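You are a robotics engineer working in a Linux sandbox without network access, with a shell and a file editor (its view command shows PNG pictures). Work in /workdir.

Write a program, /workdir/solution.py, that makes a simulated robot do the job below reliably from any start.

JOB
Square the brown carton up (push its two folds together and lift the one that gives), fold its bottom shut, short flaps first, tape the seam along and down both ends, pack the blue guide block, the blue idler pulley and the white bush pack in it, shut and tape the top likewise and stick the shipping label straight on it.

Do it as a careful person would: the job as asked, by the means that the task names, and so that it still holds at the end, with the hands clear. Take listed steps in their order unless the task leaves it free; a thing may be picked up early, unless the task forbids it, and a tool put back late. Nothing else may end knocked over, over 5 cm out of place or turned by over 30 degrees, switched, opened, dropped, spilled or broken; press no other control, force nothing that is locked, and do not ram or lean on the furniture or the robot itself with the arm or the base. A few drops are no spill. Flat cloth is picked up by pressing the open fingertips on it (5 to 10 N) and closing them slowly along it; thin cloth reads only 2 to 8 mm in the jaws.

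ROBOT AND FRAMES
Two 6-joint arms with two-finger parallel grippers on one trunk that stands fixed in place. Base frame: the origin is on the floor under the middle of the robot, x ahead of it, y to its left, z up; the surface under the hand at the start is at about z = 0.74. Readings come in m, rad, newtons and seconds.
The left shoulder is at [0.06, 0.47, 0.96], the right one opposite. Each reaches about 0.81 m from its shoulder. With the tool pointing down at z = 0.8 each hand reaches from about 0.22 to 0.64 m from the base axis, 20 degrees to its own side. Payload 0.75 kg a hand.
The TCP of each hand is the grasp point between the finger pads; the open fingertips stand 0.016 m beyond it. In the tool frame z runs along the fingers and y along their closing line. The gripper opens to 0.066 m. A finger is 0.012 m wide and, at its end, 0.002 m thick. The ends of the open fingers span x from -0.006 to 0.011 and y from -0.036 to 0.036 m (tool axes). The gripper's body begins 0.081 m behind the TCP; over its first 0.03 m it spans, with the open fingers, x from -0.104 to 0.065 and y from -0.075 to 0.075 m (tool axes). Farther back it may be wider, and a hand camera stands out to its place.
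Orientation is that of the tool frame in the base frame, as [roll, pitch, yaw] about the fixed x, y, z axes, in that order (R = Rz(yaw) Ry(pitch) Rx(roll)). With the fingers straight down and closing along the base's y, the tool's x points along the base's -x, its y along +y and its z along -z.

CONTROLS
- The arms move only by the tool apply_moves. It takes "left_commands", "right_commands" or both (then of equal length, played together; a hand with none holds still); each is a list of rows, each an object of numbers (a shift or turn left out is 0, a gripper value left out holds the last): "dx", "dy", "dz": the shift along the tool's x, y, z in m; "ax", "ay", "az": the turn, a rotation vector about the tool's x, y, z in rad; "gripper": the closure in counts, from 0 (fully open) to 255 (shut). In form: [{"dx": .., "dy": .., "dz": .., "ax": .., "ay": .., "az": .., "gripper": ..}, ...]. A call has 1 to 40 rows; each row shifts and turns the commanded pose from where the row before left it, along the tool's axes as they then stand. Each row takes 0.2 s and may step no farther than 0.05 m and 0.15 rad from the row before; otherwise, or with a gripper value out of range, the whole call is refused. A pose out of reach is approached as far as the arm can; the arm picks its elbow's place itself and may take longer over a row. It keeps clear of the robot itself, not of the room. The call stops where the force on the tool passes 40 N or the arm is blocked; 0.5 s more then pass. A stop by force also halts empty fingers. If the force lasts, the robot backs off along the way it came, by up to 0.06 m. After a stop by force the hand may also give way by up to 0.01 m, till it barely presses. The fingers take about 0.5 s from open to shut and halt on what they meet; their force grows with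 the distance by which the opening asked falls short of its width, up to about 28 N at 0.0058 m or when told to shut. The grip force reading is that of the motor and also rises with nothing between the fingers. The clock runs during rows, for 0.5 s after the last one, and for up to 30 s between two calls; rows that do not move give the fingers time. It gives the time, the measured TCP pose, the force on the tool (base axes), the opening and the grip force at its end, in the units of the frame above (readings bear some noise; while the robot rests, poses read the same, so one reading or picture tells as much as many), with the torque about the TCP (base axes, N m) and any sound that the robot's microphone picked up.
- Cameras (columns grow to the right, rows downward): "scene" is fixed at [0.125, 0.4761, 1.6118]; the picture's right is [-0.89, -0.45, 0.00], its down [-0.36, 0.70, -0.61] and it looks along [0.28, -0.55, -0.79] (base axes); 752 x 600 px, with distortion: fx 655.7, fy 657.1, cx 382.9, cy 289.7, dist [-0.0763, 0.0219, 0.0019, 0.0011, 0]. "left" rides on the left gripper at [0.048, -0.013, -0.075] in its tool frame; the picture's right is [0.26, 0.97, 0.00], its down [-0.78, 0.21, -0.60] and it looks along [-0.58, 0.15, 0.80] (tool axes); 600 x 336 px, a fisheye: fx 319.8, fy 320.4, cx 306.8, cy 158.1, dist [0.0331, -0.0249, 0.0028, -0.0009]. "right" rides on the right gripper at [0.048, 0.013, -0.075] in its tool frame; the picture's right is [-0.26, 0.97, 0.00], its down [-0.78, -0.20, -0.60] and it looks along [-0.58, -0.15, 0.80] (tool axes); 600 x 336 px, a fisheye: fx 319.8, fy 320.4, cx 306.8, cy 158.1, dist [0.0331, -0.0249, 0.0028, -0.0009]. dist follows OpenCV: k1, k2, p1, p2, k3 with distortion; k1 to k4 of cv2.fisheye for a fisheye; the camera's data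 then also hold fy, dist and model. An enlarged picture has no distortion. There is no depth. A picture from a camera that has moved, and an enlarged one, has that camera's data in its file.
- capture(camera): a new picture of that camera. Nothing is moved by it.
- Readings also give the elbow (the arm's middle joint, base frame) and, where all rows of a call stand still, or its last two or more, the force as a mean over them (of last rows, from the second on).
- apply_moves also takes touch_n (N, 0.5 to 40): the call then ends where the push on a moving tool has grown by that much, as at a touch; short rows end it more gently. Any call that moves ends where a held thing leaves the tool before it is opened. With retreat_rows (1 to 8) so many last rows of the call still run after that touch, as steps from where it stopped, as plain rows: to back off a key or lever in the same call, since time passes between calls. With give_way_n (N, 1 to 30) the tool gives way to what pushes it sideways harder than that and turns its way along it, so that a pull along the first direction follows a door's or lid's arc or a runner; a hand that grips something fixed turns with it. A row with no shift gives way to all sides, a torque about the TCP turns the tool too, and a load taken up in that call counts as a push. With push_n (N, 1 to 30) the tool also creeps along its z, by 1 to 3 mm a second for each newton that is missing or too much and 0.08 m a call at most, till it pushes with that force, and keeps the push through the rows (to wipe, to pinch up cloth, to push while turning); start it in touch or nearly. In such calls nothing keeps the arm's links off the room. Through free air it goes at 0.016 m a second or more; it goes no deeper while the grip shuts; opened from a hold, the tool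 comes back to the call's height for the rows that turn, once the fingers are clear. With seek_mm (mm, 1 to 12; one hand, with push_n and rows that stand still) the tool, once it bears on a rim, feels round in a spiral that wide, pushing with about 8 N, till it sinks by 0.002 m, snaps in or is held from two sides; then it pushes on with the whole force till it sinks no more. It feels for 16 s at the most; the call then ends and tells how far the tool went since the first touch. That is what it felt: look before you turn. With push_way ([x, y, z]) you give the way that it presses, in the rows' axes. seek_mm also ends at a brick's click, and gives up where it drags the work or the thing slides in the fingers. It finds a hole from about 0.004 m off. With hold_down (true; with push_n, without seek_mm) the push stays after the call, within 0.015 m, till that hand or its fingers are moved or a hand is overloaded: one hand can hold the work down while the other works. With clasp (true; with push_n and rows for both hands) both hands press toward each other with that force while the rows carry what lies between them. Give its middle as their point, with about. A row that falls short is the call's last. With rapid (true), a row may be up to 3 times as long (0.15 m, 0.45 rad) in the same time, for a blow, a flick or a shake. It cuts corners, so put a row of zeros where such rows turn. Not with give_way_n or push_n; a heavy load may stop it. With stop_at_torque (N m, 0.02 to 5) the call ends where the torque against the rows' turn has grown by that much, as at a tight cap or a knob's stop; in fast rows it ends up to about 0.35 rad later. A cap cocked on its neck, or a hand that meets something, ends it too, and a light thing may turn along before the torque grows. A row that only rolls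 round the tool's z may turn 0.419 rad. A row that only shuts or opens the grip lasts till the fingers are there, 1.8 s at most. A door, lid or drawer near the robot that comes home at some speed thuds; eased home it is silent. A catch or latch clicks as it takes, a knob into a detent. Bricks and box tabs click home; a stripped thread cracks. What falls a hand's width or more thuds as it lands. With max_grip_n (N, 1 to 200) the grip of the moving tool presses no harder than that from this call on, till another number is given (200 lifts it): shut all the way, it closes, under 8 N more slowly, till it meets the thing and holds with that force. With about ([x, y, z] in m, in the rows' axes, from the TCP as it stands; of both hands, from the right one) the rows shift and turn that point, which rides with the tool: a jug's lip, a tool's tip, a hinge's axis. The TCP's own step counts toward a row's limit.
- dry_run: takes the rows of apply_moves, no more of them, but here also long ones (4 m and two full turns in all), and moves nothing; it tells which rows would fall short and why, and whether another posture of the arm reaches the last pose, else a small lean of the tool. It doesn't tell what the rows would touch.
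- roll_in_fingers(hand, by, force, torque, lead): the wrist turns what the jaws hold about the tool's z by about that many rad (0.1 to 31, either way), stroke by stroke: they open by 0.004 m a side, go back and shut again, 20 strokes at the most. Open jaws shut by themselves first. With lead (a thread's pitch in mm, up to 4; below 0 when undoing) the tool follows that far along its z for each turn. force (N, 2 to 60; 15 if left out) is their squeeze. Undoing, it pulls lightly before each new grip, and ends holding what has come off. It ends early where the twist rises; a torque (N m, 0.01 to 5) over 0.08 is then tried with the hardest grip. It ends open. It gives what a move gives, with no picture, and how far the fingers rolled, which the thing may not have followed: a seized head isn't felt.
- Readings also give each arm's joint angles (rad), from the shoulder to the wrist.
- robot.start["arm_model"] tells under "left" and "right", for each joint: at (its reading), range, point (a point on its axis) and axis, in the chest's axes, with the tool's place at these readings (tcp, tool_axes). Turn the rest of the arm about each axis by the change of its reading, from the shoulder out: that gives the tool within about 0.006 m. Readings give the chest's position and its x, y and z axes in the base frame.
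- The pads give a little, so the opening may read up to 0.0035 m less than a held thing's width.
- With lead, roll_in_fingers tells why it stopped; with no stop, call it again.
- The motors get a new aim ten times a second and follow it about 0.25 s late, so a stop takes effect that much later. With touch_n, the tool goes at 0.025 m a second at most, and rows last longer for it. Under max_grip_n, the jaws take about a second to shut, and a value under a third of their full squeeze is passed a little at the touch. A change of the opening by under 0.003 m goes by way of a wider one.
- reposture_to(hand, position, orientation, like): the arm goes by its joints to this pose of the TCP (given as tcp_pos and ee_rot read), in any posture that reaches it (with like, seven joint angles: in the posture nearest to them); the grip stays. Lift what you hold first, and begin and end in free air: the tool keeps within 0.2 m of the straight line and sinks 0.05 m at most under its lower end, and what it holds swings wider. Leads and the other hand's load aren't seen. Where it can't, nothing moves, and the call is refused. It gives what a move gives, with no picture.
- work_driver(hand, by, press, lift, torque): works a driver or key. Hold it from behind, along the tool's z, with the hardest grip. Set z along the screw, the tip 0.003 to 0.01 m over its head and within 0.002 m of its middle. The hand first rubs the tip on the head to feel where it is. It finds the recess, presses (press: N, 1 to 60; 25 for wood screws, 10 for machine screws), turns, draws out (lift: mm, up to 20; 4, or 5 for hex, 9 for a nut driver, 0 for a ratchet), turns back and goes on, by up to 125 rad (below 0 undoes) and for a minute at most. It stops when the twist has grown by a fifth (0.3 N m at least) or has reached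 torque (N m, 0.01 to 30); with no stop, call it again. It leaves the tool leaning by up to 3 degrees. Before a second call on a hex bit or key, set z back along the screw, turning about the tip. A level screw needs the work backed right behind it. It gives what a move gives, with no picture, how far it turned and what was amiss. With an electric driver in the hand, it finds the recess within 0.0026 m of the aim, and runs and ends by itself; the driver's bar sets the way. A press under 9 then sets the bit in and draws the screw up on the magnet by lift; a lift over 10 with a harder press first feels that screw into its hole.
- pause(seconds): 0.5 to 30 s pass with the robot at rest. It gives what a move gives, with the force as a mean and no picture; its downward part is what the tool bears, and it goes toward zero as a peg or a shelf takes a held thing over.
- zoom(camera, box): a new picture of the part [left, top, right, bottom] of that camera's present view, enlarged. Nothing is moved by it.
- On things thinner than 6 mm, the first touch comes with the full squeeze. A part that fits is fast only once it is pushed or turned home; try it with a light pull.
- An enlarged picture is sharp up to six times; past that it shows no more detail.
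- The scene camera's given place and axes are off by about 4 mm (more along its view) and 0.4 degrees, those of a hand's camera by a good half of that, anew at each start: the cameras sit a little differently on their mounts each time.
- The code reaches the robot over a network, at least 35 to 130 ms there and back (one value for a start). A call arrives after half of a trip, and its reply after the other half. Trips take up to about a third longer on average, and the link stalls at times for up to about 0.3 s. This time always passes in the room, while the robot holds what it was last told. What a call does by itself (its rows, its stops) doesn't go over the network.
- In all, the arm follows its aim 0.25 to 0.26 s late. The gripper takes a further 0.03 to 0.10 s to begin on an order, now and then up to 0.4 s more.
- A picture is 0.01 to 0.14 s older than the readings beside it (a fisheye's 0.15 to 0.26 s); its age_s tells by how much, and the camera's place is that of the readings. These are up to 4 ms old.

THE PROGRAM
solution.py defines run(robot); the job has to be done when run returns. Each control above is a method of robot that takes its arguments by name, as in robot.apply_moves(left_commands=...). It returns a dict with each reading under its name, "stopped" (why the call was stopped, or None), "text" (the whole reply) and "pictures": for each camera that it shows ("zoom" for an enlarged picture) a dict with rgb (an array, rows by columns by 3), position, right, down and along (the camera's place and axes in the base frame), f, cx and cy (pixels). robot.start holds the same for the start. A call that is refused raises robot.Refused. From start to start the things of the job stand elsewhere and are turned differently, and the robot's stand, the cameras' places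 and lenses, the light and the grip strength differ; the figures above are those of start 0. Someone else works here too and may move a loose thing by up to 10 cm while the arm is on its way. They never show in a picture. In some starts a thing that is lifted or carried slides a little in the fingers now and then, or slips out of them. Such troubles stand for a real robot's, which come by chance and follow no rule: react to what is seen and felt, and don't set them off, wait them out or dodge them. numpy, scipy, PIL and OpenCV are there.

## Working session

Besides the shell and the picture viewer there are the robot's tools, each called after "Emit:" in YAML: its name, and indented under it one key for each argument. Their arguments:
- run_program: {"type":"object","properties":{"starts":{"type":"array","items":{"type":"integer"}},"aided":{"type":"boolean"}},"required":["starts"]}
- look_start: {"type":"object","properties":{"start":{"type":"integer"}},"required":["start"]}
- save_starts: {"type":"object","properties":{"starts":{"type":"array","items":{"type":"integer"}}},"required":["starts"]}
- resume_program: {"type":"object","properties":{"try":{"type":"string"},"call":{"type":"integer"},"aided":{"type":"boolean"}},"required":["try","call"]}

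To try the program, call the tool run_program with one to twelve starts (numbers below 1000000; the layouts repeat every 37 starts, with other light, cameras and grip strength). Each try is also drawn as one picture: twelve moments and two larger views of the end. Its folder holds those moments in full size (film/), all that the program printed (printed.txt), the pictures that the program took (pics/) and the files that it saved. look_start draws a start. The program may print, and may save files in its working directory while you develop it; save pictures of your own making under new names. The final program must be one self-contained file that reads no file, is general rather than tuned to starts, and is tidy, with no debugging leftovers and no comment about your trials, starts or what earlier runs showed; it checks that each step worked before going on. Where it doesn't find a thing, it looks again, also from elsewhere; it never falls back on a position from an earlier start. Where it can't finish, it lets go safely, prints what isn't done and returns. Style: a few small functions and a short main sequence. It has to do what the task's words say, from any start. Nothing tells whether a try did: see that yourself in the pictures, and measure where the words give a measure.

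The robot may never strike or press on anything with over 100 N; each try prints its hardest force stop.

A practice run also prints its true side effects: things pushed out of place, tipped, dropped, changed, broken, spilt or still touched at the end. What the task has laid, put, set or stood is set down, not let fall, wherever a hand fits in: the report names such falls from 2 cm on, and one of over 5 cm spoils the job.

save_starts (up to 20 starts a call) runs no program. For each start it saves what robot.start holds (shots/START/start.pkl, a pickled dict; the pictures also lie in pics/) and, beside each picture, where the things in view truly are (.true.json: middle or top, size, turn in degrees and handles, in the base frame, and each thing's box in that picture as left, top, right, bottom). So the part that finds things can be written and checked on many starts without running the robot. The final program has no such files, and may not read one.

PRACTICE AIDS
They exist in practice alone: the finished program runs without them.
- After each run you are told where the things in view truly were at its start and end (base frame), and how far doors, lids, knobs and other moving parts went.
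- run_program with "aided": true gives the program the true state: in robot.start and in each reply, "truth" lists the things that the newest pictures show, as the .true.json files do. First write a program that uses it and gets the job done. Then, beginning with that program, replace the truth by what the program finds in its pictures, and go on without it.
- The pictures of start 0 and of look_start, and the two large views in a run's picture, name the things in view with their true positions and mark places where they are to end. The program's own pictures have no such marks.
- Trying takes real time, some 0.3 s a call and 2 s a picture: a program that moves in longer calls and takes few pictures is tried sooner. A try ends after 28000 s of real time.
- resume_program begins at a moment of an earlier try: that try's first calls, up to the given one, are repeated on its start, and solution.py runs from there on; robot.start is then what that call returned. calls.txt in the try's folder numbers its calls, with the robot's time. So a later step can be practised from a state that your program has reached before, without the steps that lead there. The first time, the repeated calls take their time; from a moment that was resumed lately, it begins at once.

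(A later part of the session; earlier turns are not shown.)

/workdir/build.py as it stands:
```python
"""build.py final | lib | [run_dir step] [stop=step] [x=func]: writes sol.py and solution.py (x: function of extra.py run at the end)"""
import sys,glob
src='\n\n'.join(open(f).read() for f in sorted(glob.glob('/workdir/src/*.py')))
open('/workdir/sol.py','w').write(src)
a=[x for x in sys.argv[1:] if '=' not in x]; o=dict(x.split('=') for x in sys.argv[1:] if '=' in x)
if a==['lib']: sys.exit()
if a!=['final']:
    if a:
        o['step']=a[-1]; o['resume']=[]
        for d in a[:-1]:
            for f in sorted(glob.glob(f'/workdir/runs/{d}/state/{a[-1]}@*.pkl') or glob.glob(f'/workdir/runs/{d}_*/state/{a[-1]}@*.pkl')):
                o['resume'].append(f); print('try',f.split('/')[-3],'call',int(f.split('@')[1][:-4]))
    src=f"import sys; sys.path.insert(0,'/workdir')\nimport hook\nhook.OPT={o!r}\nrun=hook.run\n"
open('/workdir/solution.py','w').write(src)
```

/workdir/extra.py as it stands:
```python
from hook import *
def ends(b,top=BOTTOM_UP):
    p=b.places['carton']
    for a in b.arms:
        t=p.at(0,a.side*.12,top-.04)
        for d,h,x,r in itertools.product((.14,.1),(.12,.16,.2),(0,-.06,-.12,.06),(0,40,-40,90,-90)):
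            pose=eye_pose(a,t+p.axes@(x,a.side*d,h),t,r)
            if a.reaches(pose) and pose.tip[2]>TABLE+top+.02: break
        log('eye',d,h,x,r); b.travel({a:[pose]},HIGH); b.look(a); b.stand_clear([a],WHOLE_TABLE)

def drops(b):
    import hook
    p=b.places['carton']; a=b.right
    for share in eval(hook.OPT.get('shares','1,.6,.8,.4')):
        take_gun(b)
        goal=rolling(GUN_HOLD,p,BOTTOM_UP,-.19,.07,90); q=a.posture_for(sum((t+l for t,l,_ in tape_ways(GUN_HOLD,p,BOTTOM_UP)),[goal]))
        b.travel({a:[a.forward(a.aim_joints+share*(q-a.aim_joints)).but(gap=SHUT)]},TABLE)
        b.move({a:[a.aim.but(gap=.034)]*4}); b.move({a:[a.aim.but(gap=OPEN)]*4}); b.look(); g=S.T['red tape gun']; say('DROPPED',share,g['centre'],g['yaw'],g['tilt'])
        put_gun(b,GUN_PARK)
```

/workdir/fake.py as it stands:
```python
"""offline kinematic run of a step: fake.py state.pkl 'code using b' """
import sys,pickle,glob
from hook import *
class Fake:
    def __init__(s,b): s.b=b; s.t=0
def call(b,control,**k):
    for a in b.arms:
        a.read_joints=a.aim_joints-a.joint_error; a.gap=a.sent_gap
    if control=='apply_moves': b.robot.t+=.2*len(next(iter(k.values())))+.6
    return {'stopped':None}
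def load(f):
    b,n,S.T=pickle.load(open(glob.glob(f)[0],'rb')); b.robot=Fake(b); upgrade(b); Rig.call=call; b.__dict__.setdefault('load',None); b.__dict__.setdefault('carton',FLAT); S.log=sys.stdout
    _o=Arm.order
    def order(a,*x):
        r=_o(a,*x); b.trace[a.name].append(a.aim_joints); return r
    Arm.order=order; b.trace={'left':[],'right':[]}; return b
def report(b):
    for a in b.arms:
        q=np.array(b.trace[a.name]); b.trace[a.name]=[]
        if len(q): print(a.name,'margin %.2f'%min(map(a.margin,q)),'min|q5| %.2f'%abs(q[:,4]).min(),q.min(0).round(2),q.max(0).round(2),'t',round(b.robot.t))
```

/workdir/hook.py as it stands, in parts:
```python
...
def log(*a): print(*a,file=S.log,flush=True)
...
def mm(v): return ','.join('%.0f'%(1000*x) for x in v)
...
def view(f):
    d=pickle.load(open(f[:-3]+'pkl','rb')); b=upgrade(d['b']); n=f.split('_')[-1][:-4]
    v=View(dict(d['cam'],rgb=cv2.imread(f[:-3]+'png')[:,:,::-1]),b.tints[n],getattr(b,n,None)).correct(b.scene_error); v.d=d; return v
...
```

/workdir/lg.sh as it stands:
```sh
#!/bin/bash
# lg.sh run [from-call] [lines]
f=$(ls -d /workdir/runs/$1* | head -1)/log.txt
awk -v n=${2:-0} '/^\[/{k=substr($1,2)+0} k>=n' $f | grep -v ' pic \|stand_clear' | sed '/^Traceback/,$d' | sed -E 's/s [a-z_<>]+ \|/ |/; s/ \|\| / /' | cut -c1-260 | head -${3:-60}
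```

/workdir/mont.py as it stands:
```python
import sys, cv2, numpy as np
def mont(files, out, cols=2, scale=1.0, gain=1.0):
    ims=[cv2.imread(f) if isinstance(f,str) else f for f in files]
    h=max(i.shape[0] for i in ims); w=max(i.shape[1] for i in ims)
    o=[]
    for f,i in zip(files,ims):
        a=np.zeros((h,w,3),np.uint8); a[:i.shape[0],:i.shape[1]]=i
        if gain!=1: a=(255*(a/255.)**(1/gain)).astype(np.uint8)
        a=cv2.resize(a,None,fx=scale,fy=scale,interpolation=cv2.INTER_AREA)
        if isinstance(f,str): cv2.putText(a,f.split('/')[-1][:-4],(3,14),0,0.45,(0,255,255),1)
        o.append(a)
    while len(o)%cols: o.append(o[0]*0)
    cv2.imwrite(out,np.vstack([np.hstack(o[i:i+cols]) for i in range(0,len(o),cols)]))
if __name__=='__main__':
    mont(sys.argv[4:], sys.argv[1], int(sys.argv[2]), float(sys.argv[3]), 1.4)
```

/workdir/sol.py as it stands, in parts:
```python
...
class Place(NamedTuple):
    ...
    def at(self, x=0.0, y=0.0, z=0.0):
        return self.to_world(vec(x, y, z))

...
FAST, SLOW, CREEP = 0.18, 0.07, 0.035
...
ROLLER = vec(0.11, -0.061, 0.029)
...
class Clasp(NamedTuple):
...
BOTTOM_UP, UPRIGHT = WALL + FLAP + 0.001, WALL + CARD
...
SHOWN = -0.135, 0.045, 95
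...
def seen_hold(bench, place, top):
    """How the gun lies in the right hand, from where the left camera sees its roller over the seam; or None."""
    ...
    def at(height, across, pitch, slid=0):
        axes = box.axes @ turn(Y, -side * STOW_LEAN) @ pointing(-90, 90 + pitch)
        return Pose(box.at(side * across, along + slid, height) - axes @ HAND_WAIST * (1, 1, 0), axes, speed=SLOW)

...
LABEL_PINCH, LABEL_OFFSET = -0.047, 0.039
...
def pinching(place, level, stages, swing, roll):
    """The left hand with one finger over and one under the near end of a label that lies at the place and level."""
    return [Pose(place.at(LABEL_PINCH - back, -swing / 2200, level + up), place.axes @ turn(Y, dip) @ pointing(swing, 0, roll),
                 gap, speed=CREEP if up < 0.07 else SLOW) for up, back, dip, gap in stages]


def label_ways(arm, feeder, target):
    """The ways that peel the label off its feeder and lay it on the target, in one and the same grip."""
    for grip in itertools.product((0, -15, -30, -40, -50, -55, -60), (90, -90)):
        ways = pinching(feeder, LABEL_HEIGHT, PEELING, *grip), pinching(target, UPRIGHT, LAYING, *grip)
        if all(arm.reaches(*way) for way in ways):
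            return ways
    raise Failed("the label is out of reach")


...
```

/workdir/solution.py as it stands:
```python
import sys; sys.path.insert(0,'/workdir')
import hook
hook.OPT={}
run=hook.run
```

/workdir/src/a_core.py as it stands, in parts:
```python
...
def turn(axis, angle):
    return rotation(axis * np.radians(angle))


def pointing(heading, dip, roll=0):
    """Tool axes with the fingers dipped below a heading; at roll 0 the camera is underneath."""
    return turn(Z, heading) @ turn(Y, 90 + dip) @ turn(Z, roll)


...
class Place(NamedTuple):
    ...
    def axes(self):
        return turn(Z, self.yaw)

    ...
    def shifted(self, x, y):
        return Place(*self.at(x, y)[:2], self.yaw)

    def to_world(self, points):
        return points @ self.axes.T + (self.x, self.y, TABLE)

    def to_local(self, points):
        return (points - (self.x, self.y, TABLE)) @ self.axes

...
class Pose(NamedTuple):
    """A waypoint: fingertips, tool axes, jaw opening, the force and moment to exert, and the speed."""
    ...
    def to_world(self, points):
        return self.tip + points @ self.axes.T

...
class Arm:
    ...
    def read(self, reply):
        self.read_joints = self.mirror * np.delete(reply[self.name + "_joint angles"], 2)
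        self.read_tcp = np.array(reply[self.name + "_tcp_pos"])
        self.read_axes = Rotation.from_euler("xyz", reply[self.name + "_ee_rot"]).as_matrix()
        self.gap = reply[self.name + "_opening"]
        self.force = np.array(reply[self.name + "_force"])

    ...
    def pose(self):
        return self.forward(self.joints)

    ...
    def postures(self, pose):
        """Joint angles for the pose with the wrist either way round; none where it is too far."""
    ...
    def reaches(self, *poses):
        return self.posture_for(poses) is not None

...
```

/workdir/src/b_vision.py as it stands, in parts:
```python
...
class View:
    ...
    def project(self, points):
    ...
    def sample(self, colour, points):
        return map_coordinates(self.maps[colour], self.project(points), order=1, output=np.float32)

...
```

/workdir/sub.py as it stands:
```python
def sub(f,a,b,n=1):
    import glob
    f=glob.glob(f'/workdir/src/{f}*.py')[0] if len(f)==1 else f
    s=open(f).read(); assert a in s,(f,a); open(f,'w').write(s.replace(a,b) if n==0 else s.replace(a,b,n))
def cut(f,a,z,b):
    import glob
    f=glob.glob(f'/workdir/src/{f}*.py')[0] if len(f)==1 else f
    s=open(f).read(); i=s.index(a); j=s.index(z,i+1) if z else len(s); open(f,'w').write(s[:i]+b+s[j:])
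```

```bash
cd /workdir && cat > tmp/t1.py <<'E'
import sys; sys.path.insert(0,'/workdir')
from fake import *
F=pickle.load(open('tmp/F.pkl','rb')); b=load('runs/093_start1/state/2@*'); a=b.left
for g in (-35,-45,-55,-65):
    P=pinching(F[29]['label'],LABEL_HEIGHT,PEELING,g,90); t=STATION.shifted(LABEL_OFFSET,0)._replace(yaw=39-90)
    print(g,a.reaches(*P),[a.reaches(*pinching(t,UPRIGHT,LAYING,g,r)) for r in (90,-90)],*[a.postures(p)[0][[2,4]].round(2) if a.postures(p) else None for p in P])
E
python3 tmp/t1.py
```

```text
-35 False [True, True] [1.06 0.39] [0.96 0.41] [0.75 0.33] [0.75 0.33] [0.75 0.33] [0.75 0.33] [0.81 0.33] [0.87 0.33] [0.87 0.32]
-45 False [True, True] [1.18 0.28] [1.08 0.36] [0.88 0.27] [0.88 0.27] [0.88 0.27] [0.88 0.27] [0.94 0.26] [0.99 0.23] [1.   0.15]
-55 False [True, True] [1.23 0.34] [1.11 0.44] [0.9  0.37] [0.9  0.37] [0.9  0.37] [0.9  0.37] [0.96 0.36] [1.03 0.33] [1.04 0.26]
-65 False [False, False] [1.21 0.5 ] [1.07 0.58] [0.83 0.53] [0.83 0.53] [0.83 0.53] [0.83 0.53] [0.9  0.53] [0.98 0.5 ] [1.   0.46]
```

```bash
cd /workdir && python3 - <<'E'
from sub import *
sub('j','''    return [Pose(place.at(LABEL_PINCH - back, -swing / 2200, level + up), place.axes @ turn(Y, dip) @ pointing(swing, 0, roll),
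                 gap, speed=CREEP if up < 0.07 else SLOW) for up, back, dip, gap in stages]''','''    return [Pose(place.at(LABEL_PINCH - back, -swing / 2200, level + up),
                 place.axes @ turn(Y, dip + swing ** 2 / 200) @ pointing(swing, 0, roll),
                 gap, speed=CREEP if up < 0.07 else SLOW) for up, back, dip, gap in stages]''')
sub('j','(0, -15, -30, -40, -50, -55, -60)','(0, -15, -30, -40, -45, -50, -55)')
E
python3 build.py lib; sed -i 's/\[\[2,4\]\]/[[1,4]]/; s/for p in P\])/for p in P[::4]])/' tmp/t1.py; python3 tmp/t1.py; python3 build.py
```

```text
-35 False [True, True] [0.9  0.34] [1.22 0.27] [0.99 0.31]
-45 False [True, True] [0.85 0.1 ] [1.17 0.08] [0.94 0.08]
-55 True [True, True] [0.85 0.2 ] [1.18 0.26] [0.94 0.22]
-65 False [False, False] [0.89 0.44] [1.24 0.49] [0.99 0.47]
```

Emit:
run_program:
  starts: [3,4,29,22]
  aided: true

```text
start 3: the program ran to its end; ended at 1172 s after 464 calls; force stops 0; side effects: none; picture: runs/094_start3/film.png
truly, at the start (base frame, m): brown carton middle [0.49, -0.172, 0.742], turned -75.0 degrees; blue guide block middle [0.449, 0.083, 0.754], turned -141.0 degrees; brown carton inside top [0.447, -0.184, 0.828], turned -75.0 degrees; blue idler pulley middle [0.318, 0.234, 0.753], turned 58.0 degrees; white bush pack middle [0.319, 0.038, 0.755], turned -160.0 degrees; shipping label middle [0.576, 0.068, 0.815], turned -78.0 degrees; brown carton front bottom flap middle [0.399, -0.196, 0.742], turned to 0.0 degrees (shut 90.0, open 0.0); brown carton left bottom flap middle [0.394, -0.161, 0.749], turned to 0.0 degrees (shut 90.0, open 0.0); brown carton back bottom flap middle [0.442, -0.36, 0.752], turned to 0.0 degrees (shut 90.0, open 0.0);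 brown carton left wall middle [0.481, -0.138, 0.749], turned to 2.0 degrees (shut 90.0, open 0.0); brown carton right bottom flap middle [0.455, -0.393, 0.745], turned to -0.0 degrees (shut 90.0, open 0.0); label feeder middle [0.601, 0.074, 0.777], turned -78.0 degrees; brown carton back wall middle [0.533, -0.336, 0.752], turned to 178.0 degrees (shut 90.0, open 0.0); brown carton right wall middle [0.542, -0.371, 0.745], turned to 2.0 degrees (shut 90.0, open 0.0); brown carton left top flap middle [0.568, -0.115, 0.749], turned to 0.0 degrees (shut 90.0, open 0.0); brown carton front top flap middle [0.581, -0.148, 0.742], turned to 0.0 degrees (shut 90.0, open 0.0)
truly, at the end (base frame, m): brown carton middle [0.327, -0.213, 0.876], turned -53.0 degrees; blue guide block middle [0.433, 0.216, 0.754], turned -90.0 degrees; brown carton inside top [0.396, -0.161, 0.921], turned -53.0 degrees; blue idler pulley middle [0.318, 0.234, 0.753], turned 58.0 degrees; white bush pack middle [0.55, 0.234, 0.755], turned -179.0 degrees; shipping label middle [0.576, 0.068, 0.815], turned -78.0 degrees; red tape gun middle [0.502, -0.62, 0.769], turned 0.0 degrees
truly, parts that move: brown carton front bottom flap turns from 90 (shut) to 0 (open) degrees: 0 at the start, 0 to 90.4 on the way, 53.4 at the end; brown carton left bottom flap turns from 90 (shut) to 0 (open) degrees: 0 at the start, 0 to 147.6 on the way, 89.9 at the end; brown carton back bottom flap turns from 90 (shut) to 0 (open) degrees: 0 at the start, 0 to 90.4 on the way, 53.4 at the end; brown carton left wall turns from 90 (shut) to 0 (open) degrees: 2 at the start, 2 to 134.1 on the way, 87.7 at the end; brown carton right bottom flap turns from 90 (shut) to 0 (open) degrees: -0 at the start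, -0 to 154.7 on the way, 93.9 at the end; brown carton back wall turns from 90 (shut) to 0 (open) degrees: 178 at the start, 45.9 to 178 on the way, 92.3 at the end; brown carton right wall turns from 90 (shut) to 0 (open) degrees: 2 at the start, 2 to 134.1 on the way, 87.7 at the end; brown carton left top flap turns from 90 (shut) to 0 (open) degrees: 0 at the start, 0 to 0 on the way, 0 at the end
FAILED step 6 call 464 1172s: the tape does not stick C? 399,-163,876 y37 up-90 p0 w88

start 4: the program ran to its end; ended at 1738 s after 675 calls; force stops 0; side effects: none; picture: runs/094_start4/film.png
truly, at the start (base frame, m): brown carton middle [0.36, -0.084, 0.742], turned -58.0 degrees; blue guide block middle [0.453, 0.202, 0.754], turned -91.0 degrees; brown carton inside top [0.322, -0.108, 0.828], turned -58.0 degrees; blue idler pulley middle [0.298, 0.298, 0.753], turned 28.0 degrees; white bush pack middle [0.432, 0.282, 0.755], turned 14.0 degrees; shipping label middle [0.589, 0.118, 0.815], turned -125.0 degrees; brown carton left bottom flap middle [0.265, -0.101, 0.749], turned to 0.0 degrees (shut 90.0, open 0.0); brown carton left top flap middle [0.418, -0.007, 0.749], turned to 0.0 degrees (shut 90.0, open 0.0); brown carton left wall middle [0.341, -0.054, 0.749], turned to 2.0 degrees (shut 90.0, open 0.0); brown carton front bottom flap middle [0.28, -0.133, 0.742], turned to 0.0 degrees (shut 90.0, open 0.0); label feeder middle [0.61, 0.103, 0.777], turned -125.0 degrees; brown carton front top flap middle [0.44, -0.035, 0.742], turned to 0.0 degrees (shut 90.0, open 0.0); brown carton back bottom flap middle [0.369, -0.278, 0.752], turned to 0.0 degrees (shut 90.0, open 0.0); brown carton back wall middle [0.449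, -0.229, 0.752], turned to 178.0 degrees (shut 90.0, open 0.0); brown carton back top flap middle [0.529, -0.179, 0.752], turned to 0.0 degrees (shut 90.0, open 0.0)
truly, at the end (base frame, m): brown carton middle [0.468, -0.112, 0.792], turned -53.0 degrees; shipping label middle [0.589, 0.118, 0.815], turned -125.0 degrees; red tape gun middle [0.491, -0.618, 0.769], turned 3.0 degrees
truly, parts that move: brown carton left bottom flap turns from 90 (shut) to 0 (open) degrees: 0 at the start, 0 to 148.7 on the way, 89.7 at the end; brown carton left top flap turns from 90 (shut) to 0 (open) degrees: 0 at the start, 0 to 144.5 on the way, 90 at the end; brown carton left wall turns from 90 (shut) to 0 (open) degrees: 2 at the start, 2 to 134.2 on the way, 88.5 at the end; brown carton front bottom flap turns from 90 (shut) to 0 (open) degrees: 0 at the start, 0 to 90.3 on the way, 90 at the end; brown carton front top flap turns from 90 (shut) to 0 (open) degrees: 0 at the start, 0 to 90.3 on the way, 90.2 at the end; brown carton back bottom flap turns from 90 (shut) to 0 (open) degrees: 0 at the start, 0 to 90.3 on the way, 90 at the end; brown carton back wall turns from 90 (shut) to 0 (open) degrees: 178 at the start, 45.8 to 178 on the way, 91.5 at the end; brown carton back top flap turns from 90 (shut) to 0 (open) degrees: 0 at the start, -1.5 to 90.3 on the way, 90.1 at the end
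FAILED step 10 call 675 1738s: the tape does not stick C? 400,-165,792 y36 up90 p0 w88

start 29: the program ran to its end; ended at 787 s after 368 calls; force stops 0; side effects: none; picture: runs/094_start29/film.png
truly, at the start (base frame, m): brown carton middle [0.402, -0.255, 0.742], turned -61.0 degrees; blue guide block middle [0.496, 0.026, 0.754], turned -53.0 degrees; brown carton inside top [0.363, -0.276, 0.828], turned -61.0 degrees; blue idler pulley middle [0.406, 0.129, 0.753], turned -1.0 degrees; white bush pack middle [0.51, 0.188, 0.755], turned -49.0 degrees; shipping label middle [0.656, -0.092, 0.815], turned -85.0 degrees; brown carton back wall middle [0.484, -0.404, 0.752], turned to 178.0 degrees (shut 90.0, open 0.0); brown carton back bottom flap middle [0.401, -0.449, 0.752], turned to 0.0 degrees (shut 90.0, open 0.0); brown carton front bottom flap middle [0.32, -0.3, 0.742], turned to 0.0 degrees (shut 90.0, open 0.0); brown carton left wall middle [0.385, -0.224, 0.749], turned to 2.0 degrees (shut 90.0, open 0.0); brown carton left bottom flap middle [0.306, -0.267, 0.749], turned to 0.0 degrees (shut 90.0, open 0.0); brown carton back top flap middle [0.566, -0.359, 0.752], turned to 0.0 degrees (shut 90.0, open 0.0); brown carton left top flap middle [0.464, -0.181, 0.749], turned to 0.0 degrees (shut 90.0, open 0.0); brown carton front top flap middle [0.485, -0.21, 0.742], turned to 0.0 degrees (shut 90.0, open 0.0); red tape gun middle [0.532, -0.61, 0.769], turned 26.0 degrees; label feeder middle [0.682, -0.089, 0.777], turned -85.0 degrees
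truly, at the end (base frame, m): brown carton middle [0.454, 0.026, 0.792], turned -72.0 degrees; blue guide block middle [0.411, 0.013, 0.761], turned 18.0 degrees; brown carton inside top [0.371, -0.001, 0.748], turned -72.0 degrees; blue idler pulley middle [0.457, 0.219, 0.753], turned -114.0 degrees; white bush pack middle [0.335, 0.217, 0.755], turned 0.0 degrees; shipping label middle [0.656, -0.092, 0.815], turned -85.0 degrees; brown carton back top flap middle [0.291, -0.035, 0.886], turned to 0.5 degrees (shut 90.0, open 0.0); brown carton front top flap middle [0.453, 0.026, 0.886], turned to 1.1 degrees (shut 90.0, open 0.0); brown carton left top flap middle [0.334, 0.111, 0.882], turned to 0.0 degrees (shut 90.0, open 0.0); brown carton right top flap middle [0.411, -0.12, 0.882], turned to -0.0 degrees (shut 90.0, open 0.0); brown carton back wall middle [0.291, -0.035, 0.792], turned to 92.3 degrees (shut 90.0, open 0.0); brown carton left wall middle [0.334, 0.111, 0.792], turned to 87.7 degrees (shut 90.0, open 0.0); brown carton right wall middle [0.411, -0.12, 0.792], turned to 87.7 degrees (shut 90.0, open 0.0); brown carton back bottom flap middle [0.332, -0.021, 0.742], turned to 90.2 degrees (shut 90.0, open 0.0); brown carton left bottom flap middle [0.349, 0.071, 0.746], turned to 90.0 degrees (shut 90.0, open 0.0); brown carton front bottom flap middle [0.413, 0.013, 0.742], turned to 90.1 degrees (shut 90.0, open 0.0)
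truly, parts that move: brown carton back wall turns from 90 (shut) to 0 (open) degrees: 178 at the start, 45.5 to 178 on the way, 92.3 at the end; brown carton back bottom flap turns from 90 (shut) to 0 (open) degrees: 0 at the start, 0 to 90.4 on the way, 90.2 at the end; brown carton front bottom flap turns from 90 (shut) to 0 (open) degrees: 0 at the start, 0 to 90.3 on the way, 90.1 at the end; brown carton left wall turns from 90 (shut) to 0 (open) degrees: 2 at the start, 2 to 134.5 on the way, 87.7 at the end; brown carton left bottom flap turns from 90 (shut) to 0 (open) degrees: 0 at the start, 0 to 147.4 on the way, 90 at the end; brown carton back top flap turns from 90 (shut) to 0 (open) degrees: 0 at the start, -0.8 to 1.8 on the way, 0.5 at the end; brown carton left top flap turns from 90 (shut) to 0 (open) degrees: 0 at the start, 0 to 0 on the way, 0 at the end; brown carton front top flap turns from 90 (shut) to 0 (open) degrees: 0 at the start, -0.1 to 5.2 on the way, 1.1 at the end
FAILED step 8 call 368 787s: the left hand cannot work at [ 0.436 -0.008  0.75 ] C 372,-4,792 y18 up90 p0 w88 bb90 fb90 ft1 lb90

start 22: the program ran to its end; ended at 578 s after 295 calls; force stops 0; side effects: none; picture: runs/094_start22/film.png
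truly, at the start (base frame, m): brown carton middle [0.483, -0.27, 0.742], turned -101.0 degrees; blue guide block middle [0.423, -0.068, 0.754], turned -90.0 degrees; brown carton inside top [0.439, -0.262, 0.828], turned -101.0 degrees; blue idler pulley middle [0.286, -0.126, 0.753], turned -55.0 degrees; white bush pack middle [0.298, 0.075, 0.755], turned -11.0 degrees; shipping label middle [0.504, 0.071, 0.815], turned -92.0 degrees; brown carton back wall middle [0.451, -0.437, 0.752], turned to 178.0 degrees (shut 90.0, open 0.0); brown carton back bottom flap middle [0.359, -0.419, 0.752], turned to 0.0 degrees (shut 90.0, open 0.0); brown carton front bottom flap middle [0.391, -0.252, 0.742], turned to 0.0 degrees (shut 90.0, open 0.0); brown carton back top flap middle [0.543, -0.455, 0.752], turned to 0.0 degrees (shut 90.0, open 0.0); brown carton left wall middle [0.49, -0.236, 0.749], turned to 2.0 degrees (shut 90.0, open 0.0); brown carton left bottom flap middle [0.402, -0.218, 0.749], turned to 0.0 degrees (shut 90.0, open 0.0); brown carton front top flap middle [0.575, -0.288, 0.742], turned to 0.0 degrees (shut 90.0, open 0.0); brown carton left top flap middle [0.578, -0.253, 0.749], turned to 0.0 degrees (shut 90.0, open 0.0); leaflet middle [0.723, -0.323, 0.873], turned -105.0 degrees; label feeder middle [0.53, 0.07, 0.777], turned -92.0 degrees
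truly, at the end (base frame, m): brown carton middle [0.382, -0.186, 0.742], turned -80.0 degrees; blue guide block middle [0.429, 0.251, 0.754], turned 93.0 degrees; brown carton inside top [0.338, -0.193, 0.828], turned -80.0 degrees; blue idler pulley middle [0.567, 0.231, 0.753], turned -54.0 degrees; white bush pack middle [0.308, 0.224, 0.755], turned 2.0 degrees; shipping label middle [0.504, 0.071, 0.815], turned -92.0 degrees; brown carton left bottom flap middle [0.287, -0.166, 0.749], turned to 0.1 degrees (shut 90.0, open 0.0); brown carton left wall middle [0.376, -0.151, 0.749], turned to 2.0 degrees (shut 90.0, open 0.0); brown carton back bottom flap middle [0.318, -0.369, 0.751], turned to 0.3 degrees (shut 90.0, open 0.0); label feeder middle [0.53, 0.07, 0.777], turned -92.0 degrees; brown carton back wall middle [0.41, -0.354, 0.752], turned to 178.0 degrees (shut 90.0, open 0.0); brown carton front bottom flap middle [0.289, -0.202, 0.742], turned to 0.1 degrees (shut 90.0, open 0.0); brown carton left top flap middle [0.464, -0.136, 0.749], turned to 0.0 degrees (shut 90.0, open 0.0); brown carton back top flap middle [0.503, -0.338, 0.752], turned to 0.0 degrees (shut 90.0, open 0.0); brown carton front top flap middle [0.474, -0.17, 0.742], turned to 0.1 degrees (shut 90.0, open 0.0); red tape gun middle [0.384, -0.699, 0.769], turned 22.0 degrees
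truly, parts that move: brown carton back wall turns from 90 (shut) to 0 (open) degrees: 178 at the start, 178 to 178 on the way, 178 at the end; brown carton back bottom flap turns from 90 (shut) to 0 (open) degrees: 0 at the start, 0 to 0.3 on the way, 0.3 at the end; brown carton front bottom flap turns from 90 (shut) to 0 (open) degrees: 0 at the start, 0 to 0.1 on the way, 0.1 at the end; brown carton back top flap turns from 90 (shut) to 0 (open) degrees: 0 at the start, 0 to 0 on the way, 0 at the end; brown carton left wall turns from 90 (shut) to 0 (open) degrees: 2 at the start, 2 to 2 on the way, 2 at the end; brown carton left bottom flap turns from 90 (shut) to 0 (open) degrees: 0 at the start, 0 to 0.3 on the way, 0.1 at the end; brown carton front top flap turns from 90 (shut) to 0 (open) degrees: 0 at the start, 0 to 0.1 on the way, 0.1 at the end; brown carton left top flap turns from 90 (shut) to 0 (open) degrees: 0 at the start, 0 to 0 on the way, 0 at the end
  ! call 122 pick<clear_goods stopped in row 12 (left hand): the held thing left the tool; the commanded pose is now the measured one {}
FAILED step 3 call 295 578s: the carton does not open C 396,-270,747 y9 up0 p-0 w2
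```

```bash
cd /workdir
cat > sq.sh <<'E'
#!/bin/bash
# sq.sh run [from]: who-sequence of the log
awk -v n=${2:-0} '/^\[/{k=substr($1,2)+0} k>=n' /workdir/runs/$1/log.txt | grep -v "stand_clear\| pic \|FLIP\|see \|look_closely" | sed '/^Traceback/,$d' | awk '/^=====/{printf "\n%s: ",$2;next} /^\[/{split($3,a,"<"); if(a[1]!=p) printf "%s%s ",a[1],$1; p=a[1]; next} /heard|stopped/{printf "!%s ", ($0~/left the tool/?"SLIP":$0~/stopped/?"STOP":$0~/thud/?"thud":"")}' | fold -w 4000 | head -${3:-20}
E
chmod +x sq.sh; ./sq.sh 094_start3 190 | cut -c1-700; ./sq.sh 094_start4 380 | cut -c1-600; grep -h "pic left seen_hold" runs/094_start3/log.txt | head -2;  grep -h "pic.*is_taped" runs/094_start4/log.txt | head -4
```

```text
fold_pair[190] 
6: take_gun[202] run_tape[205] follows[212] bear[213] follows[214] bear[216] follows[217] roll_tape[218] bear[219] follows[220] bear[222] follows[223] run_tape[224] lay_gun[229] view_of_end[238] take_gun[245] run_tape[248] follows[255] bear[256] follows[257] bear[259] follows[260] roll_tape[261] bear[262] follows[263] bear[265] follows[266] run_tape[267] lay_gun[272] view_of_end[281] take_gun[288] run_tape[291] follows[298] bear[299] ! follows[300] bear[302] follows[303] roll_tape[304] bear[305] ! follows[306] ! bear[308] follows[309] run_tape[310] lay_gun[315] view_of_end[324] take_gun[331] run_tape[334] ! follows[341] bear[342] follows[343] bear[345] follows[346] ! roll_tape[347] bear[348]
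fold_pair[380] 
10: take_gun[393] run_tape[396] ! follows[402] bear[403] ! follows[404] ! bear[406] ! follows[407] roll_tape[408] bear[409] ! follows[410] ! bear[412] ! follows[413] run_tape[414] lay_gun[418] view_of_end[427] take_gun[438] run_tape[441] ! follows[447] bear[448] ! follows[449] ! bear[451] ! follows[452] roll_tape[453] bear[454] ! follows[455] ! bear[457] ! follows[458] run_tape[459] lay_gun[463] view_of_end[472] take_gun[483] run_tape[486] ! follows[492] bear[493] ! follows[494] ! bear[496] ! follows[497] roll_tape[498] bear[499] ! follows[500] ! bear[502] ! follows[503] run_tape[504] lay_gun[
[211] pic left seen_hold<run_tape
[254] pic left seen_hold<run_tape
[207] pic left view_of_end<is_taped
[211] pic right view_of_end<is_taped
[429] pic left view_of_end<is_taped
[433] pic right view_of_end<is_taped
```

```bash
cd /workdir && ./lg.sh 094_start3 199 26 | cut -c1-215 | grep -v "see\|FLIP"; python3 mont.py tmp/a.png 2 0.9 runs/094_start3/my/211_left.png runs/094_start3/my/240_left.png runs/094_start4/my/429_left.png runs/094_start4/my/433_right.png
```

```text
[199] 448 | r 446,-551,982 e 0,-2,1 f -4,2,-1 o66 C 390,-171,876 y41 up-90 p-0 w88 bb51 fb51 ft1 rb94
[202] 455 | r 465,-616,862 e -2,3,-3 f -2,1,2 o50 C 391,-171,876 y41 up-90 p0 w88 fb51 ft1 rb94
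[203] 457 | r 470,-616,747 e 3,2,2 f -2,1,3 o50 <gun 42,-17,10 -26,3,-54 t0> C 391,-171,876 y41 up-90 p-0 w88 ft1 rb94
[204] 460 | r 468,-616,803 e 1,2,-2 f 2,-2,-7 o22 <gun 42,-18,11 -26,0,-53 t1> C 391,-171,876 y41 up-90 p-0 w88 ft1 rb94
[205] 464 | l 335,-122,1026 e -3,-7,3 f -2,5,-1 o66 | r 468,-616,803 e 1,2,-2 f 2,-1,-7 o22 <gun 41,-17,11 -27,0,-54 t1> C 390,-170,876 y41 up-90 p0 w88 bb51 fb51 ft1 lb89 rb94
[206] 466 | l 333,-119,930 e -5,-3,-3 f -3,4,19 o66 | r 468,-616,803 e 1,2,-2 f 2,-2,-6 o22 <gun 41,-17,10 -26,0,-54 t1> C 389,-172,876 y41 up-90 p0 w88 bb90 fb90 ft2 lb90 rb94
[208] 477 | l 333,-119,929 e -5,-4,-4 f -2,3,19 o66 | r 545,-328,1163 e 0,-4,-7 f 2,0,-6 o22 ROLLER -4,-195,64 sl90 hand91 F 1,-1,-6 t89 C 389,-172,876 y41 up-90 p0 w88 bb90 fb90 ft2 lb90 rb94
[209] 478 | l 333,-119,929 e -5,-4,-4 f -2,2,19 o66 | r 518,-295,1142 e -1,-0,1 f 6,1,-1 o22 ROLLER 0,-136,46 sl95 hand95 F 5,-4,-1 t90 C 389,-172,876 y41 up-90 p0 w88 bb90 fb90 ft2 lb90 rb94
[212] 485 | l 333,-119,931 e -5,-4,-2 f -3,4,19 o66 | r 589,-384,942 e -1,4,-6 f 10,-6,-5 o22 ROLLER -16,-137,-50 sl148 hand149 F 3,-11,-5 t88 C 389,-172,876 y41 up-90 p0 w88 bb90 fb90 ft2 lb90 rb94
[213] 486 | l 333,-119,931 e -5,-4,-2 f -4,4,18 o66 | r 588,-384,942 e -2,4,-6 f 12,-8,-6 o22 ROLLER -17,-137,-50 sl148 hand149 F 4,-14,-6 t88 C 389,-172,876 y41 up-90 p0 w88 bb90 fb90 ft2 lb90 rb94
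[214] 488 | l 333,-119,931 e -5,-4,-2 f -2,4,17 o66 | r 583,-371,1023 e -3,15,-5 f 2,0,-6 o22 ROLLER -14,-126,26 sl146 hand147 F 1,-1,-6 t87 C 389,-172,876 y41 up-90 p0 w88 bb90 fb90 ft2 lb90 rb94
[215] 492 | l 333,-120,930 e -5,-4,-3 f -1,1,16 o66 | r 495,-283,1109 e -1,-4,3 f 4,1,8 o22 ROLLER -17,-103,13 sl98 hand98 F 3,-2,8 t87 C 389,-172,876 y41 up-90 p0 w88 bb90 fb90 ft2 lb90 rb94
[216] 493 | l 333,-120,930 e -5,-4,-3 f -1,3,17 o66 | r 493,-283,1108 e -3,-4,2 f -2,-1,-0 o22 ROLLER -22,-104,12 sl98 hand98 F -2,1,-0 t87 C 389,-172,876 y41 up-90 p0 w88 bb90 fb90 ft2 lb90 rb94
[217] 495 | l 332,-119,929 e -5,-4,-4 f -1,3,18 o66 | r 438,-215,1115 e 0,-4,2 f 3,1,6 o22 ROLLER -17,-46,12 sl88 hand88 F 3,-1,6 t87 C 389,-172,876 y41 up-90 p0 w88 bb90 fb90 ft2 lb90 rb94
[218] 502 | l 417,-116,931 e -2,-4,-2 f 2,-1,16 o0 | r 438,-215,1116 e -0,-4,3 f 2,1,4 o22 ROLLER -17,-44,12 sl88 hand88 F 2,-1,4 t87 C 389,-172,876 y41 up-90 p0 w88 bb90 fb90 lb90 rb94
[219] 502 | l 418,-116,931 e -2,-5,-2 f 2,-1,17 o0 | r 438,-215,1116 e -0,-4,3 f 3,1,4 o22 ROLLER -17,-44,12 sl88 hand88 F 3,-1,4 t87 C 389,-172,876 y41 up-90 p0 w88 bb90 fb90 lb90 rb94
[220] 506 | l 418,-116,931 e -2,-5,-2 f 2,-1,19 o0 | r 319,-70,1117 e 3,-2,2 f 1,-4,4 o22 ROLLER -16,115,12 sl79 hand79 F -2,-3,4 t86 C 389,-172,876 y41 up-90 p0 w88 bb90 fb90 lb90 rb94
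[221] 510 | l 417,-116,930 e -2,-4,-3 f 1,-1,17 o0 | r 233,35,1036 e 6,-1,0 f -3,1,-4 o22 ROLLER -17,137,-19 sl34 hand32 F -2,2,-4 t87 C 395,-178,876 y41 up-90 p0 w92 bb90 fb53 lb90 rb94
[222] 511 | l 418,-116,930 e -2,-4,-3 f 1,-1,17 o0 | r 235,33,1029 e 8,-3,-7 f -4,11,-4 o23 ROLLER -22,135,-28 sl35 hand31 F 4,11,-4 t86 C 395,-178,876 y41 up-90 p0 w92 bb90 fb53 lb90 rb94
[223] 516 | l 418,-116,932 e -2,-4,-1 f -0,-0,18 o0 | r 246,16,1101 e 3,-2,-2 f 1,7,-2 o22 ROLLER -11,249,-5 sl83 hand80 F 5,4,-2 t87 C 395,-178,876 y41 up-90 p0 w92 bb90 fb53 lb90 rb94
[224] 518 | l 418,-116,932 e -2,-4,-1 f 0,-1,17 o0 | r 307,-48,1172 e 3,-4,2 f 2,3,-3 o22 ROLLER 3,189,68 sl92 hand90 F 4,0,-3 t90 C 395,-178,876 y41 up-90 p0 w92 bb90 fb53 lb90 rb94
[225] 519 | l 420,-115,1021 e 1,-4,-2 f -2,3,-1 o0 | r 307,-48,1171 e 2,-4,1 f 1,2,-4 o22 ROLLER 6,187,67 sl92 hand90 F 3,1,-4 t90 C 394,-178,876 y41 up-90 p0 w92 bb53 fb53 lb89 rb94
[227] 527 | r 548,-334,1173 e 2,-9,3 f -4,-1,-7 o22 ROLLER -4,-188,67 sl92 hand90 F -4,2,-7 t91 C 394,-179,876 y41 up-90 p-0 w92 bb53 fb53 lb89 rb94
[229] 537 | r 446,-636,799 e -4,1,-6 f 1,0,-4 o22 <gun 43,-16,19 -18,1,-51 t6> C 394,-179,876 y41 up-90 p-0 w92 ft1 rb94
```

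View /workdir/tmp/a.png

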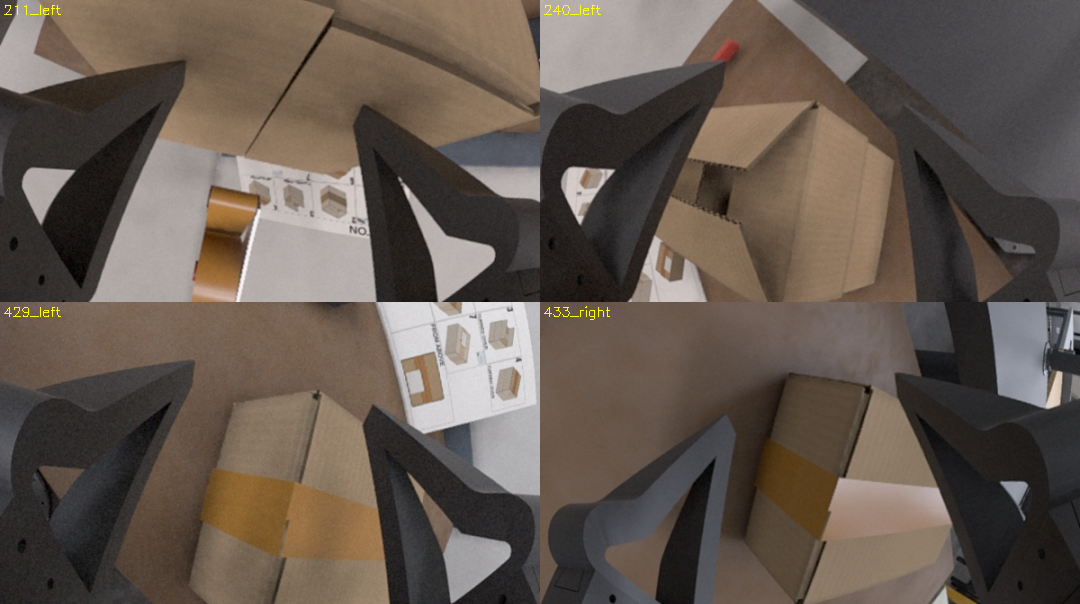

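```bash
cd /workdir && cat > tmp/sh.py <<'E'
import sys,glob,re; sys.path.insert(0,'/workdir')
from hook import *
ims=[]
for r in sys.argv[1:]:
  L=open(f'runs/{r}/log.txt').read().split('\n'); seen=set()
  for i,l in enumerate(L):
    if 'pic left seen_hold' not in l: continue
    n=int(l[1:l.index(']')]); v=view(f'runs/{r}/my/{n:03d}_left.pkl'); bench=b=v.d['b']; place=b.places['carton']; top=BOTTOM_UP if b.right.pose.tip[2]>1.1 else UPRIGHT
    if top in seen: continue
    seen.add(top); b.look=lambda a:v; h=seen_hold(b,place,top); tr=re.search(r'ROLLER (\S+)',L[i-1])
    est=h and mm(place.to_local(b.right.pose.tip+b.right.pose.axes@h.axes.T@(ROLLER-h.tip))-top*Z)
    P=np.stack([*np.meshgrid(np.arange(-.06,.06,.001),np.arange(.05,-.04,-.001))],-1); P=place.to_world(np.dstack([P[...,0],np.full(P.shape[:2],SHOWN[0]),top+SHOWN[1]+P[...,1]]))
    Q=np.stack([*np.meshgrid(np.arange(-.06,.06,.001),np.arange(-.14,-.05,.003))],-1); Q=place.to_world(np.dstack([Q,np.full(Q.shape[:2],top)])); P=np.vstack([P,Q])
    y,x=v.project(P); im=cv2.remap(v.picture['rgb'][:,:,::-1].copy(),x.astype('f4'),y.astype('f4'),1); im[::3,60]=255,0,0
    ims.append(np.vstack([im,np.dstack([(v.sample('tape',P[:90])*255).astype('u1')]*3)])); print(r,n,'true',tr and tr[1],'est',est)
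cv2.imwrite('tmp/a.png',np.hstack(ims))
E
python3 tmp/sh.py 094_start3 094_start4 094_start29 093_start1 093_start5 089_start0
```

```text
094_start3 211 true 0,-136,46 est 18,-134,46
094_start4 178 true 0,-141,40 est 0,-137,44
094_start4 401 true 7,-132,49 est 4,-130,52
094_start29 243 true -17,-138,53 est -14,-134,55
093_start1 199 true -7,-136,47 est -6,-136,49
093_start5 193 true -13,-138,42 est -13,-137,47
089_start0 176 true 0,-139,44 est -8,-135,48
089_start0 355 true 4,-133,54 est 3,-136,57
```

View /workdir/tmp/a.png

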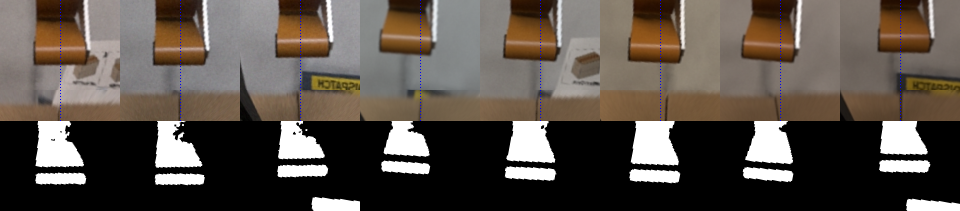

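```bash
cd /workdir && ./lg.sh 094_start29 318 60 | grep -v "FLIP\|/90 \|look_closely" | sed -E 's/ C\?? [0-9].*//' | cut -c1-130 | tail -32; echo; ./sq.sh 094_start22 44 | cut -c1-900
```

```text
[331] 718 | l 501,302,869 e -1,2,-2 f 1,-0,-3 o52 <block 37,3,-5 t0>
[332] 724 | l 567,293,879 e 7,2,9 f -4,1,-0 o51 <block 31,5,-4 t2>
[333] 725 | l 568,293,756 e 8,2,6 f 1,-0,0 o51 <block 31,5,-4 t2>
[334] 728 | l 567,293,883 e 7,2,5 f 0,0,-1 o66
    see carton190/0 374,-2 y17.5 m0.44 ERR 1,3 y-0.9
[338] 738 | l 342,-5,1083 e 5,0,6 f -5,4,-1 o66
    see carton190/0 375,-7 y18.5 m0.61 ERR 3,-3 y0.2
    see guide block28/0 564,261 y88.5 m0.90 ERR 1,-1 y-0.5
[343] 747 | l 571,314,992 e 6,3,10 f -4,0,-2 o66
    see guide block28/0 566,258 y89.0 m0.89 ERR 3,-4 y0.0
[346] 751 | l 573,258,887 e 7,0,9 f 1,-0,1 o66
[347] 752 | l 576,257,794 e 9,-1,11 f 0,-1,1 o66
[348] 753 | l 568,260,780 e 1,2,-3 f 7,-1,-2 o66
[349] 754 | l 566,260,782 e 0,2,-1 f 6,-3,-1 o66
[350] 754 | l 565,258,782 e -1,0,-1 f -0,0,-2 o66
[351] 755 | l 569,257,753 e 2,-1,5 f -0,-1,2 o66
[352] 759 | l 559,284,870 e -1,2,-1 f 0,-2,-3 o51 <block 6,-4,-1 t1>
[353] 762 | l 415,9,985 e 6,0,5 f -3,3,-2 o51 <block 5,-2,-3 t26>
[354] 763 | l 417,5,967 e 7,1,7 f 1,-0,1 o51 <block 5,-1,-3 t26>
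[355] 764 | l 414,4,961 e 3,0,1 f 2,-3,-0 o51 <block 6,-1,-3 t25>
[356] 765 | l 411,5,955 e 0,1,-5 f 4,-6,0 o51 <block 5,-1,-4 t25>
[357] 766 | l 412,4,960 e 1,-0,-0 f 0,0,-3 o51 <block 5,-1,-3 t25>
[358] 770 | l 414,9,767 e 5,1,3 f -3,5,0 o51 <block 5,-3,-3 t20>
[359] 772 | l 414,9,767 e 5,0,3 f 0,-0,0 o63
[360] 776 | l 408,8,981 e -1,-1,1 f 0,-1,-2 o63
    see carton190/0 374,-2 y15.5 m0.33 ERR 1,3 y-2.9
[364] 785 | l 341,-5,1082 e 4,1,5 f -3,4,-1 o66
    see carton190/0 375,-7 y18.5 m0.53 ERR 3,-3 y0.2
    see idler pulley26/0 426,-17 y157.0 m0.40 ERR -31,-236 y-89.0
    478,10,964 
    436,-8,750  0.04 [-0.7  1.2  0.6 -0.5  1.3  2.1] 0.04 [-0.7  1.2  0.6  2.6 -1.3 -1.1]
FAILED step 8 call 368 787s: the left hand cannot work at [ 0.436 -0.008  0.75 ]


2: hover_and_look[58] pick[61] settle[63] pick[64] hover_and_look[72] pick[75] settle[77] pick[78] set_aside[80] hover_and_look[91] pick[94] settle[96] pick[97] set_aside[99] hover_and_look[114] pick[117] settle[119] pick[121] !SLIP hover_and_look[129] pick[132] settle[134] pick[136] set_aside[138] 
3: slide_flat[153] bear[155] slide_flat[156] bear[164] slide_flat[165] bear[173] slide_flat[175] bear[183] slide_flat[185] raise_fold[191] bend_beyond_square[197] bear[198] bend_beyond_square[199] raise_fold[216] bend_beyond_square[222] bear[223] bend_beyond_square[224] slide_flat[241] bear[243] slide_flat[245] raise_fold[251] bend_beyond_square[257] bear[258] bend_beyond_square[259] raise_fold[276] bend_beyond_square[282] bear[283] bend_beyond_square[284] 
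```

```bash
cd /workdir && grep FIT runs/094_start22/log.txt; ./lg.sh 094_start22 146 60 | grep -v "FLIP\|/90 \|look_closely\|see" | cut -c1-150 | sed -n '1,4p;18,32p'; grep "see carton11/\|see tape gun53" runs/094_start22/log.txt | head -9 | cut -c5-; python3 mont.py tmp/a.png 3 0.5 $(ls runs/094_start22/my/*scene.png | awk -F/ '$4>"148"' | sed -n '1p;3p;5p;7p;9p;11p')
```

```text
    FIT 10 0.94 ['-27,1,3,-7,2,3', '76,18,14,0,-55,65'] ['-1,-0,2,-1,-2,-1', '-1,6,9,-7,1,2'] 2,-1,-1,2,13,12
===== 3 square the carton up
[153] 263 | r 440,-368,815 e 2,-1,2 f -0,0,1 o0 C 467,-354,747 y-11 up-0 p-0 w2
[154] 265 | r 439,-369,752 e 1,-1,-1 f 0,2,1 o0 C 467,-354,747 y-11 up-0 p-0 w2
[155] 266 | r 437,-369,749 e -1,-2,-4 f 1,-1,4 o0 C 467,-354,747 y-11 up0 p0 w2
[184] 327 | l 362,-54,750 e 2,1,1 f -1,2,15 o0 | r 354,-311,751 e 1,-2,-2 f 2,0,5 o0 C 378,-212,747 y-6 up0 p-0 w2
[185] 330 | l 344,-77,797 e -4,1,-12 f -0,-1,-3 o0 | r 391,-326,813 e 2,-2,0 f 0,0,-3 o0 C 391,-226,747 y2 up0 p-0 w2
[191] 342 | l 566,186,1064 e 204,209,223 f -2,2,0 o0 | r 380,-474,845 e 3,-3,1 f -1,-0,-0 o11 C 391,-226,747 y2 up-0 p-0 w2
[193] 347 | l 364,-28,845 e 2,-4,4 f -2,3,1 o0 C 391,-226,747 y2 up0 p-0 w2
[194] 351 | l 344,-50,749 e -18,-27,8 f -2,1,1 o0 | r 373,-421,744 e -3,20,-0 f 2,-2,-1 o11 C 390,-236,747 y5 up-0 p-0 w2
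[195] 354 | l 359,-42,750 e -2,-19,9 f 0,-1,1 o0 | r 372,-374,869 e -2,6,0 f 2,0,-2 o11 C 390,-236,747 y5 up-0 p-0 w2
[196] 356 | l 362,-39,748 e 0,-15,7 f -1,0,2 o0 | r 365,-271,905 e -6,1,-6 f -4,-0,0 o11 C 390,-236,747 y5 up-0 p-0 w2
[197] 358 | l 359,-84,752 e -5,-10,3 f -3,3,1 o0 | r 366,-317,906 e -6,-1,-5 f -2,-1,0 o11 C 390,-236,747 y5 up-0 p-0 w2
[198] 359 | l 359,-84,752 e -5,-10,3 f -4,3,0 o0 | r 365,-318,896 e -7,-1,-15 f 0,-0,2 o11 C 390,-236,747 y5 up-0 p-0 w2
[199] 361 | l 362,121,901 e 5,-5,2 f 2,-2,-2 o0 | r 364,-317,895 e -8,-1,-16 f 0,0,1 o11 C 389,-233,747 y5 up0 p-0 w2
[200] 364 | r 366,-208,856 e -2,-3,-11 f -3,-2,-0 o11 C 389,-233,747 y5 up0 p-0 w2
[202] 373 | r 372,-324,967 e 0,-2,-3 f -0,1,-2 o11 C 389,-233,747 y5 up0 p-0 w2
[208] 386 | l 246,42,966 e 2,0,2 f -3,3,-1 o66 C 389,-233,747 y5 up0 p-0 w2
[216] 399 | l 560,182,1075 e 207,211,234 f -3,2,-1 o0 | r 385,-478,844 e 1,-2,-1 f -0,0,1 o11 C 389,-233,747 y5 up-0 p-0 w2
[218] 404 | l 352,-30,841 e -1,-1,0 f -2,2,1 o0 C 389,-233,747 y5 up0 p-0 w2
see carton11/0 460,-356 y-11.5 m0.58 ERR -7,-3 y-0.4
see carton11/0 441,-367 y-12.5 m0.57 ERR -26,-13 y-1.4
see tape gun53/0 376,-672 y27.0 m0.67 ERR -29,-9 y-1.0
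see carton11/0 439,-367 y-12.5 m0.56 ERR -28,-13 y-1.4
see carton11/0 415,-293 y-34.0 m0.57 ERR -24,-13 y-1.7
see carton11/0 393,-250 y-45.5 m0.56 ERR -23,-13 y0.5
see carton11/0 355,-224 y-7.0 m0.51 ERR -22,-13 y-1.6
see carton11/0 369,-240 y2.0 m0.48 ERR -21,-14 y-0.4
see carton11/0 369,-246 y4.0 m0.49 ERR -20,-13 y-0.7
```

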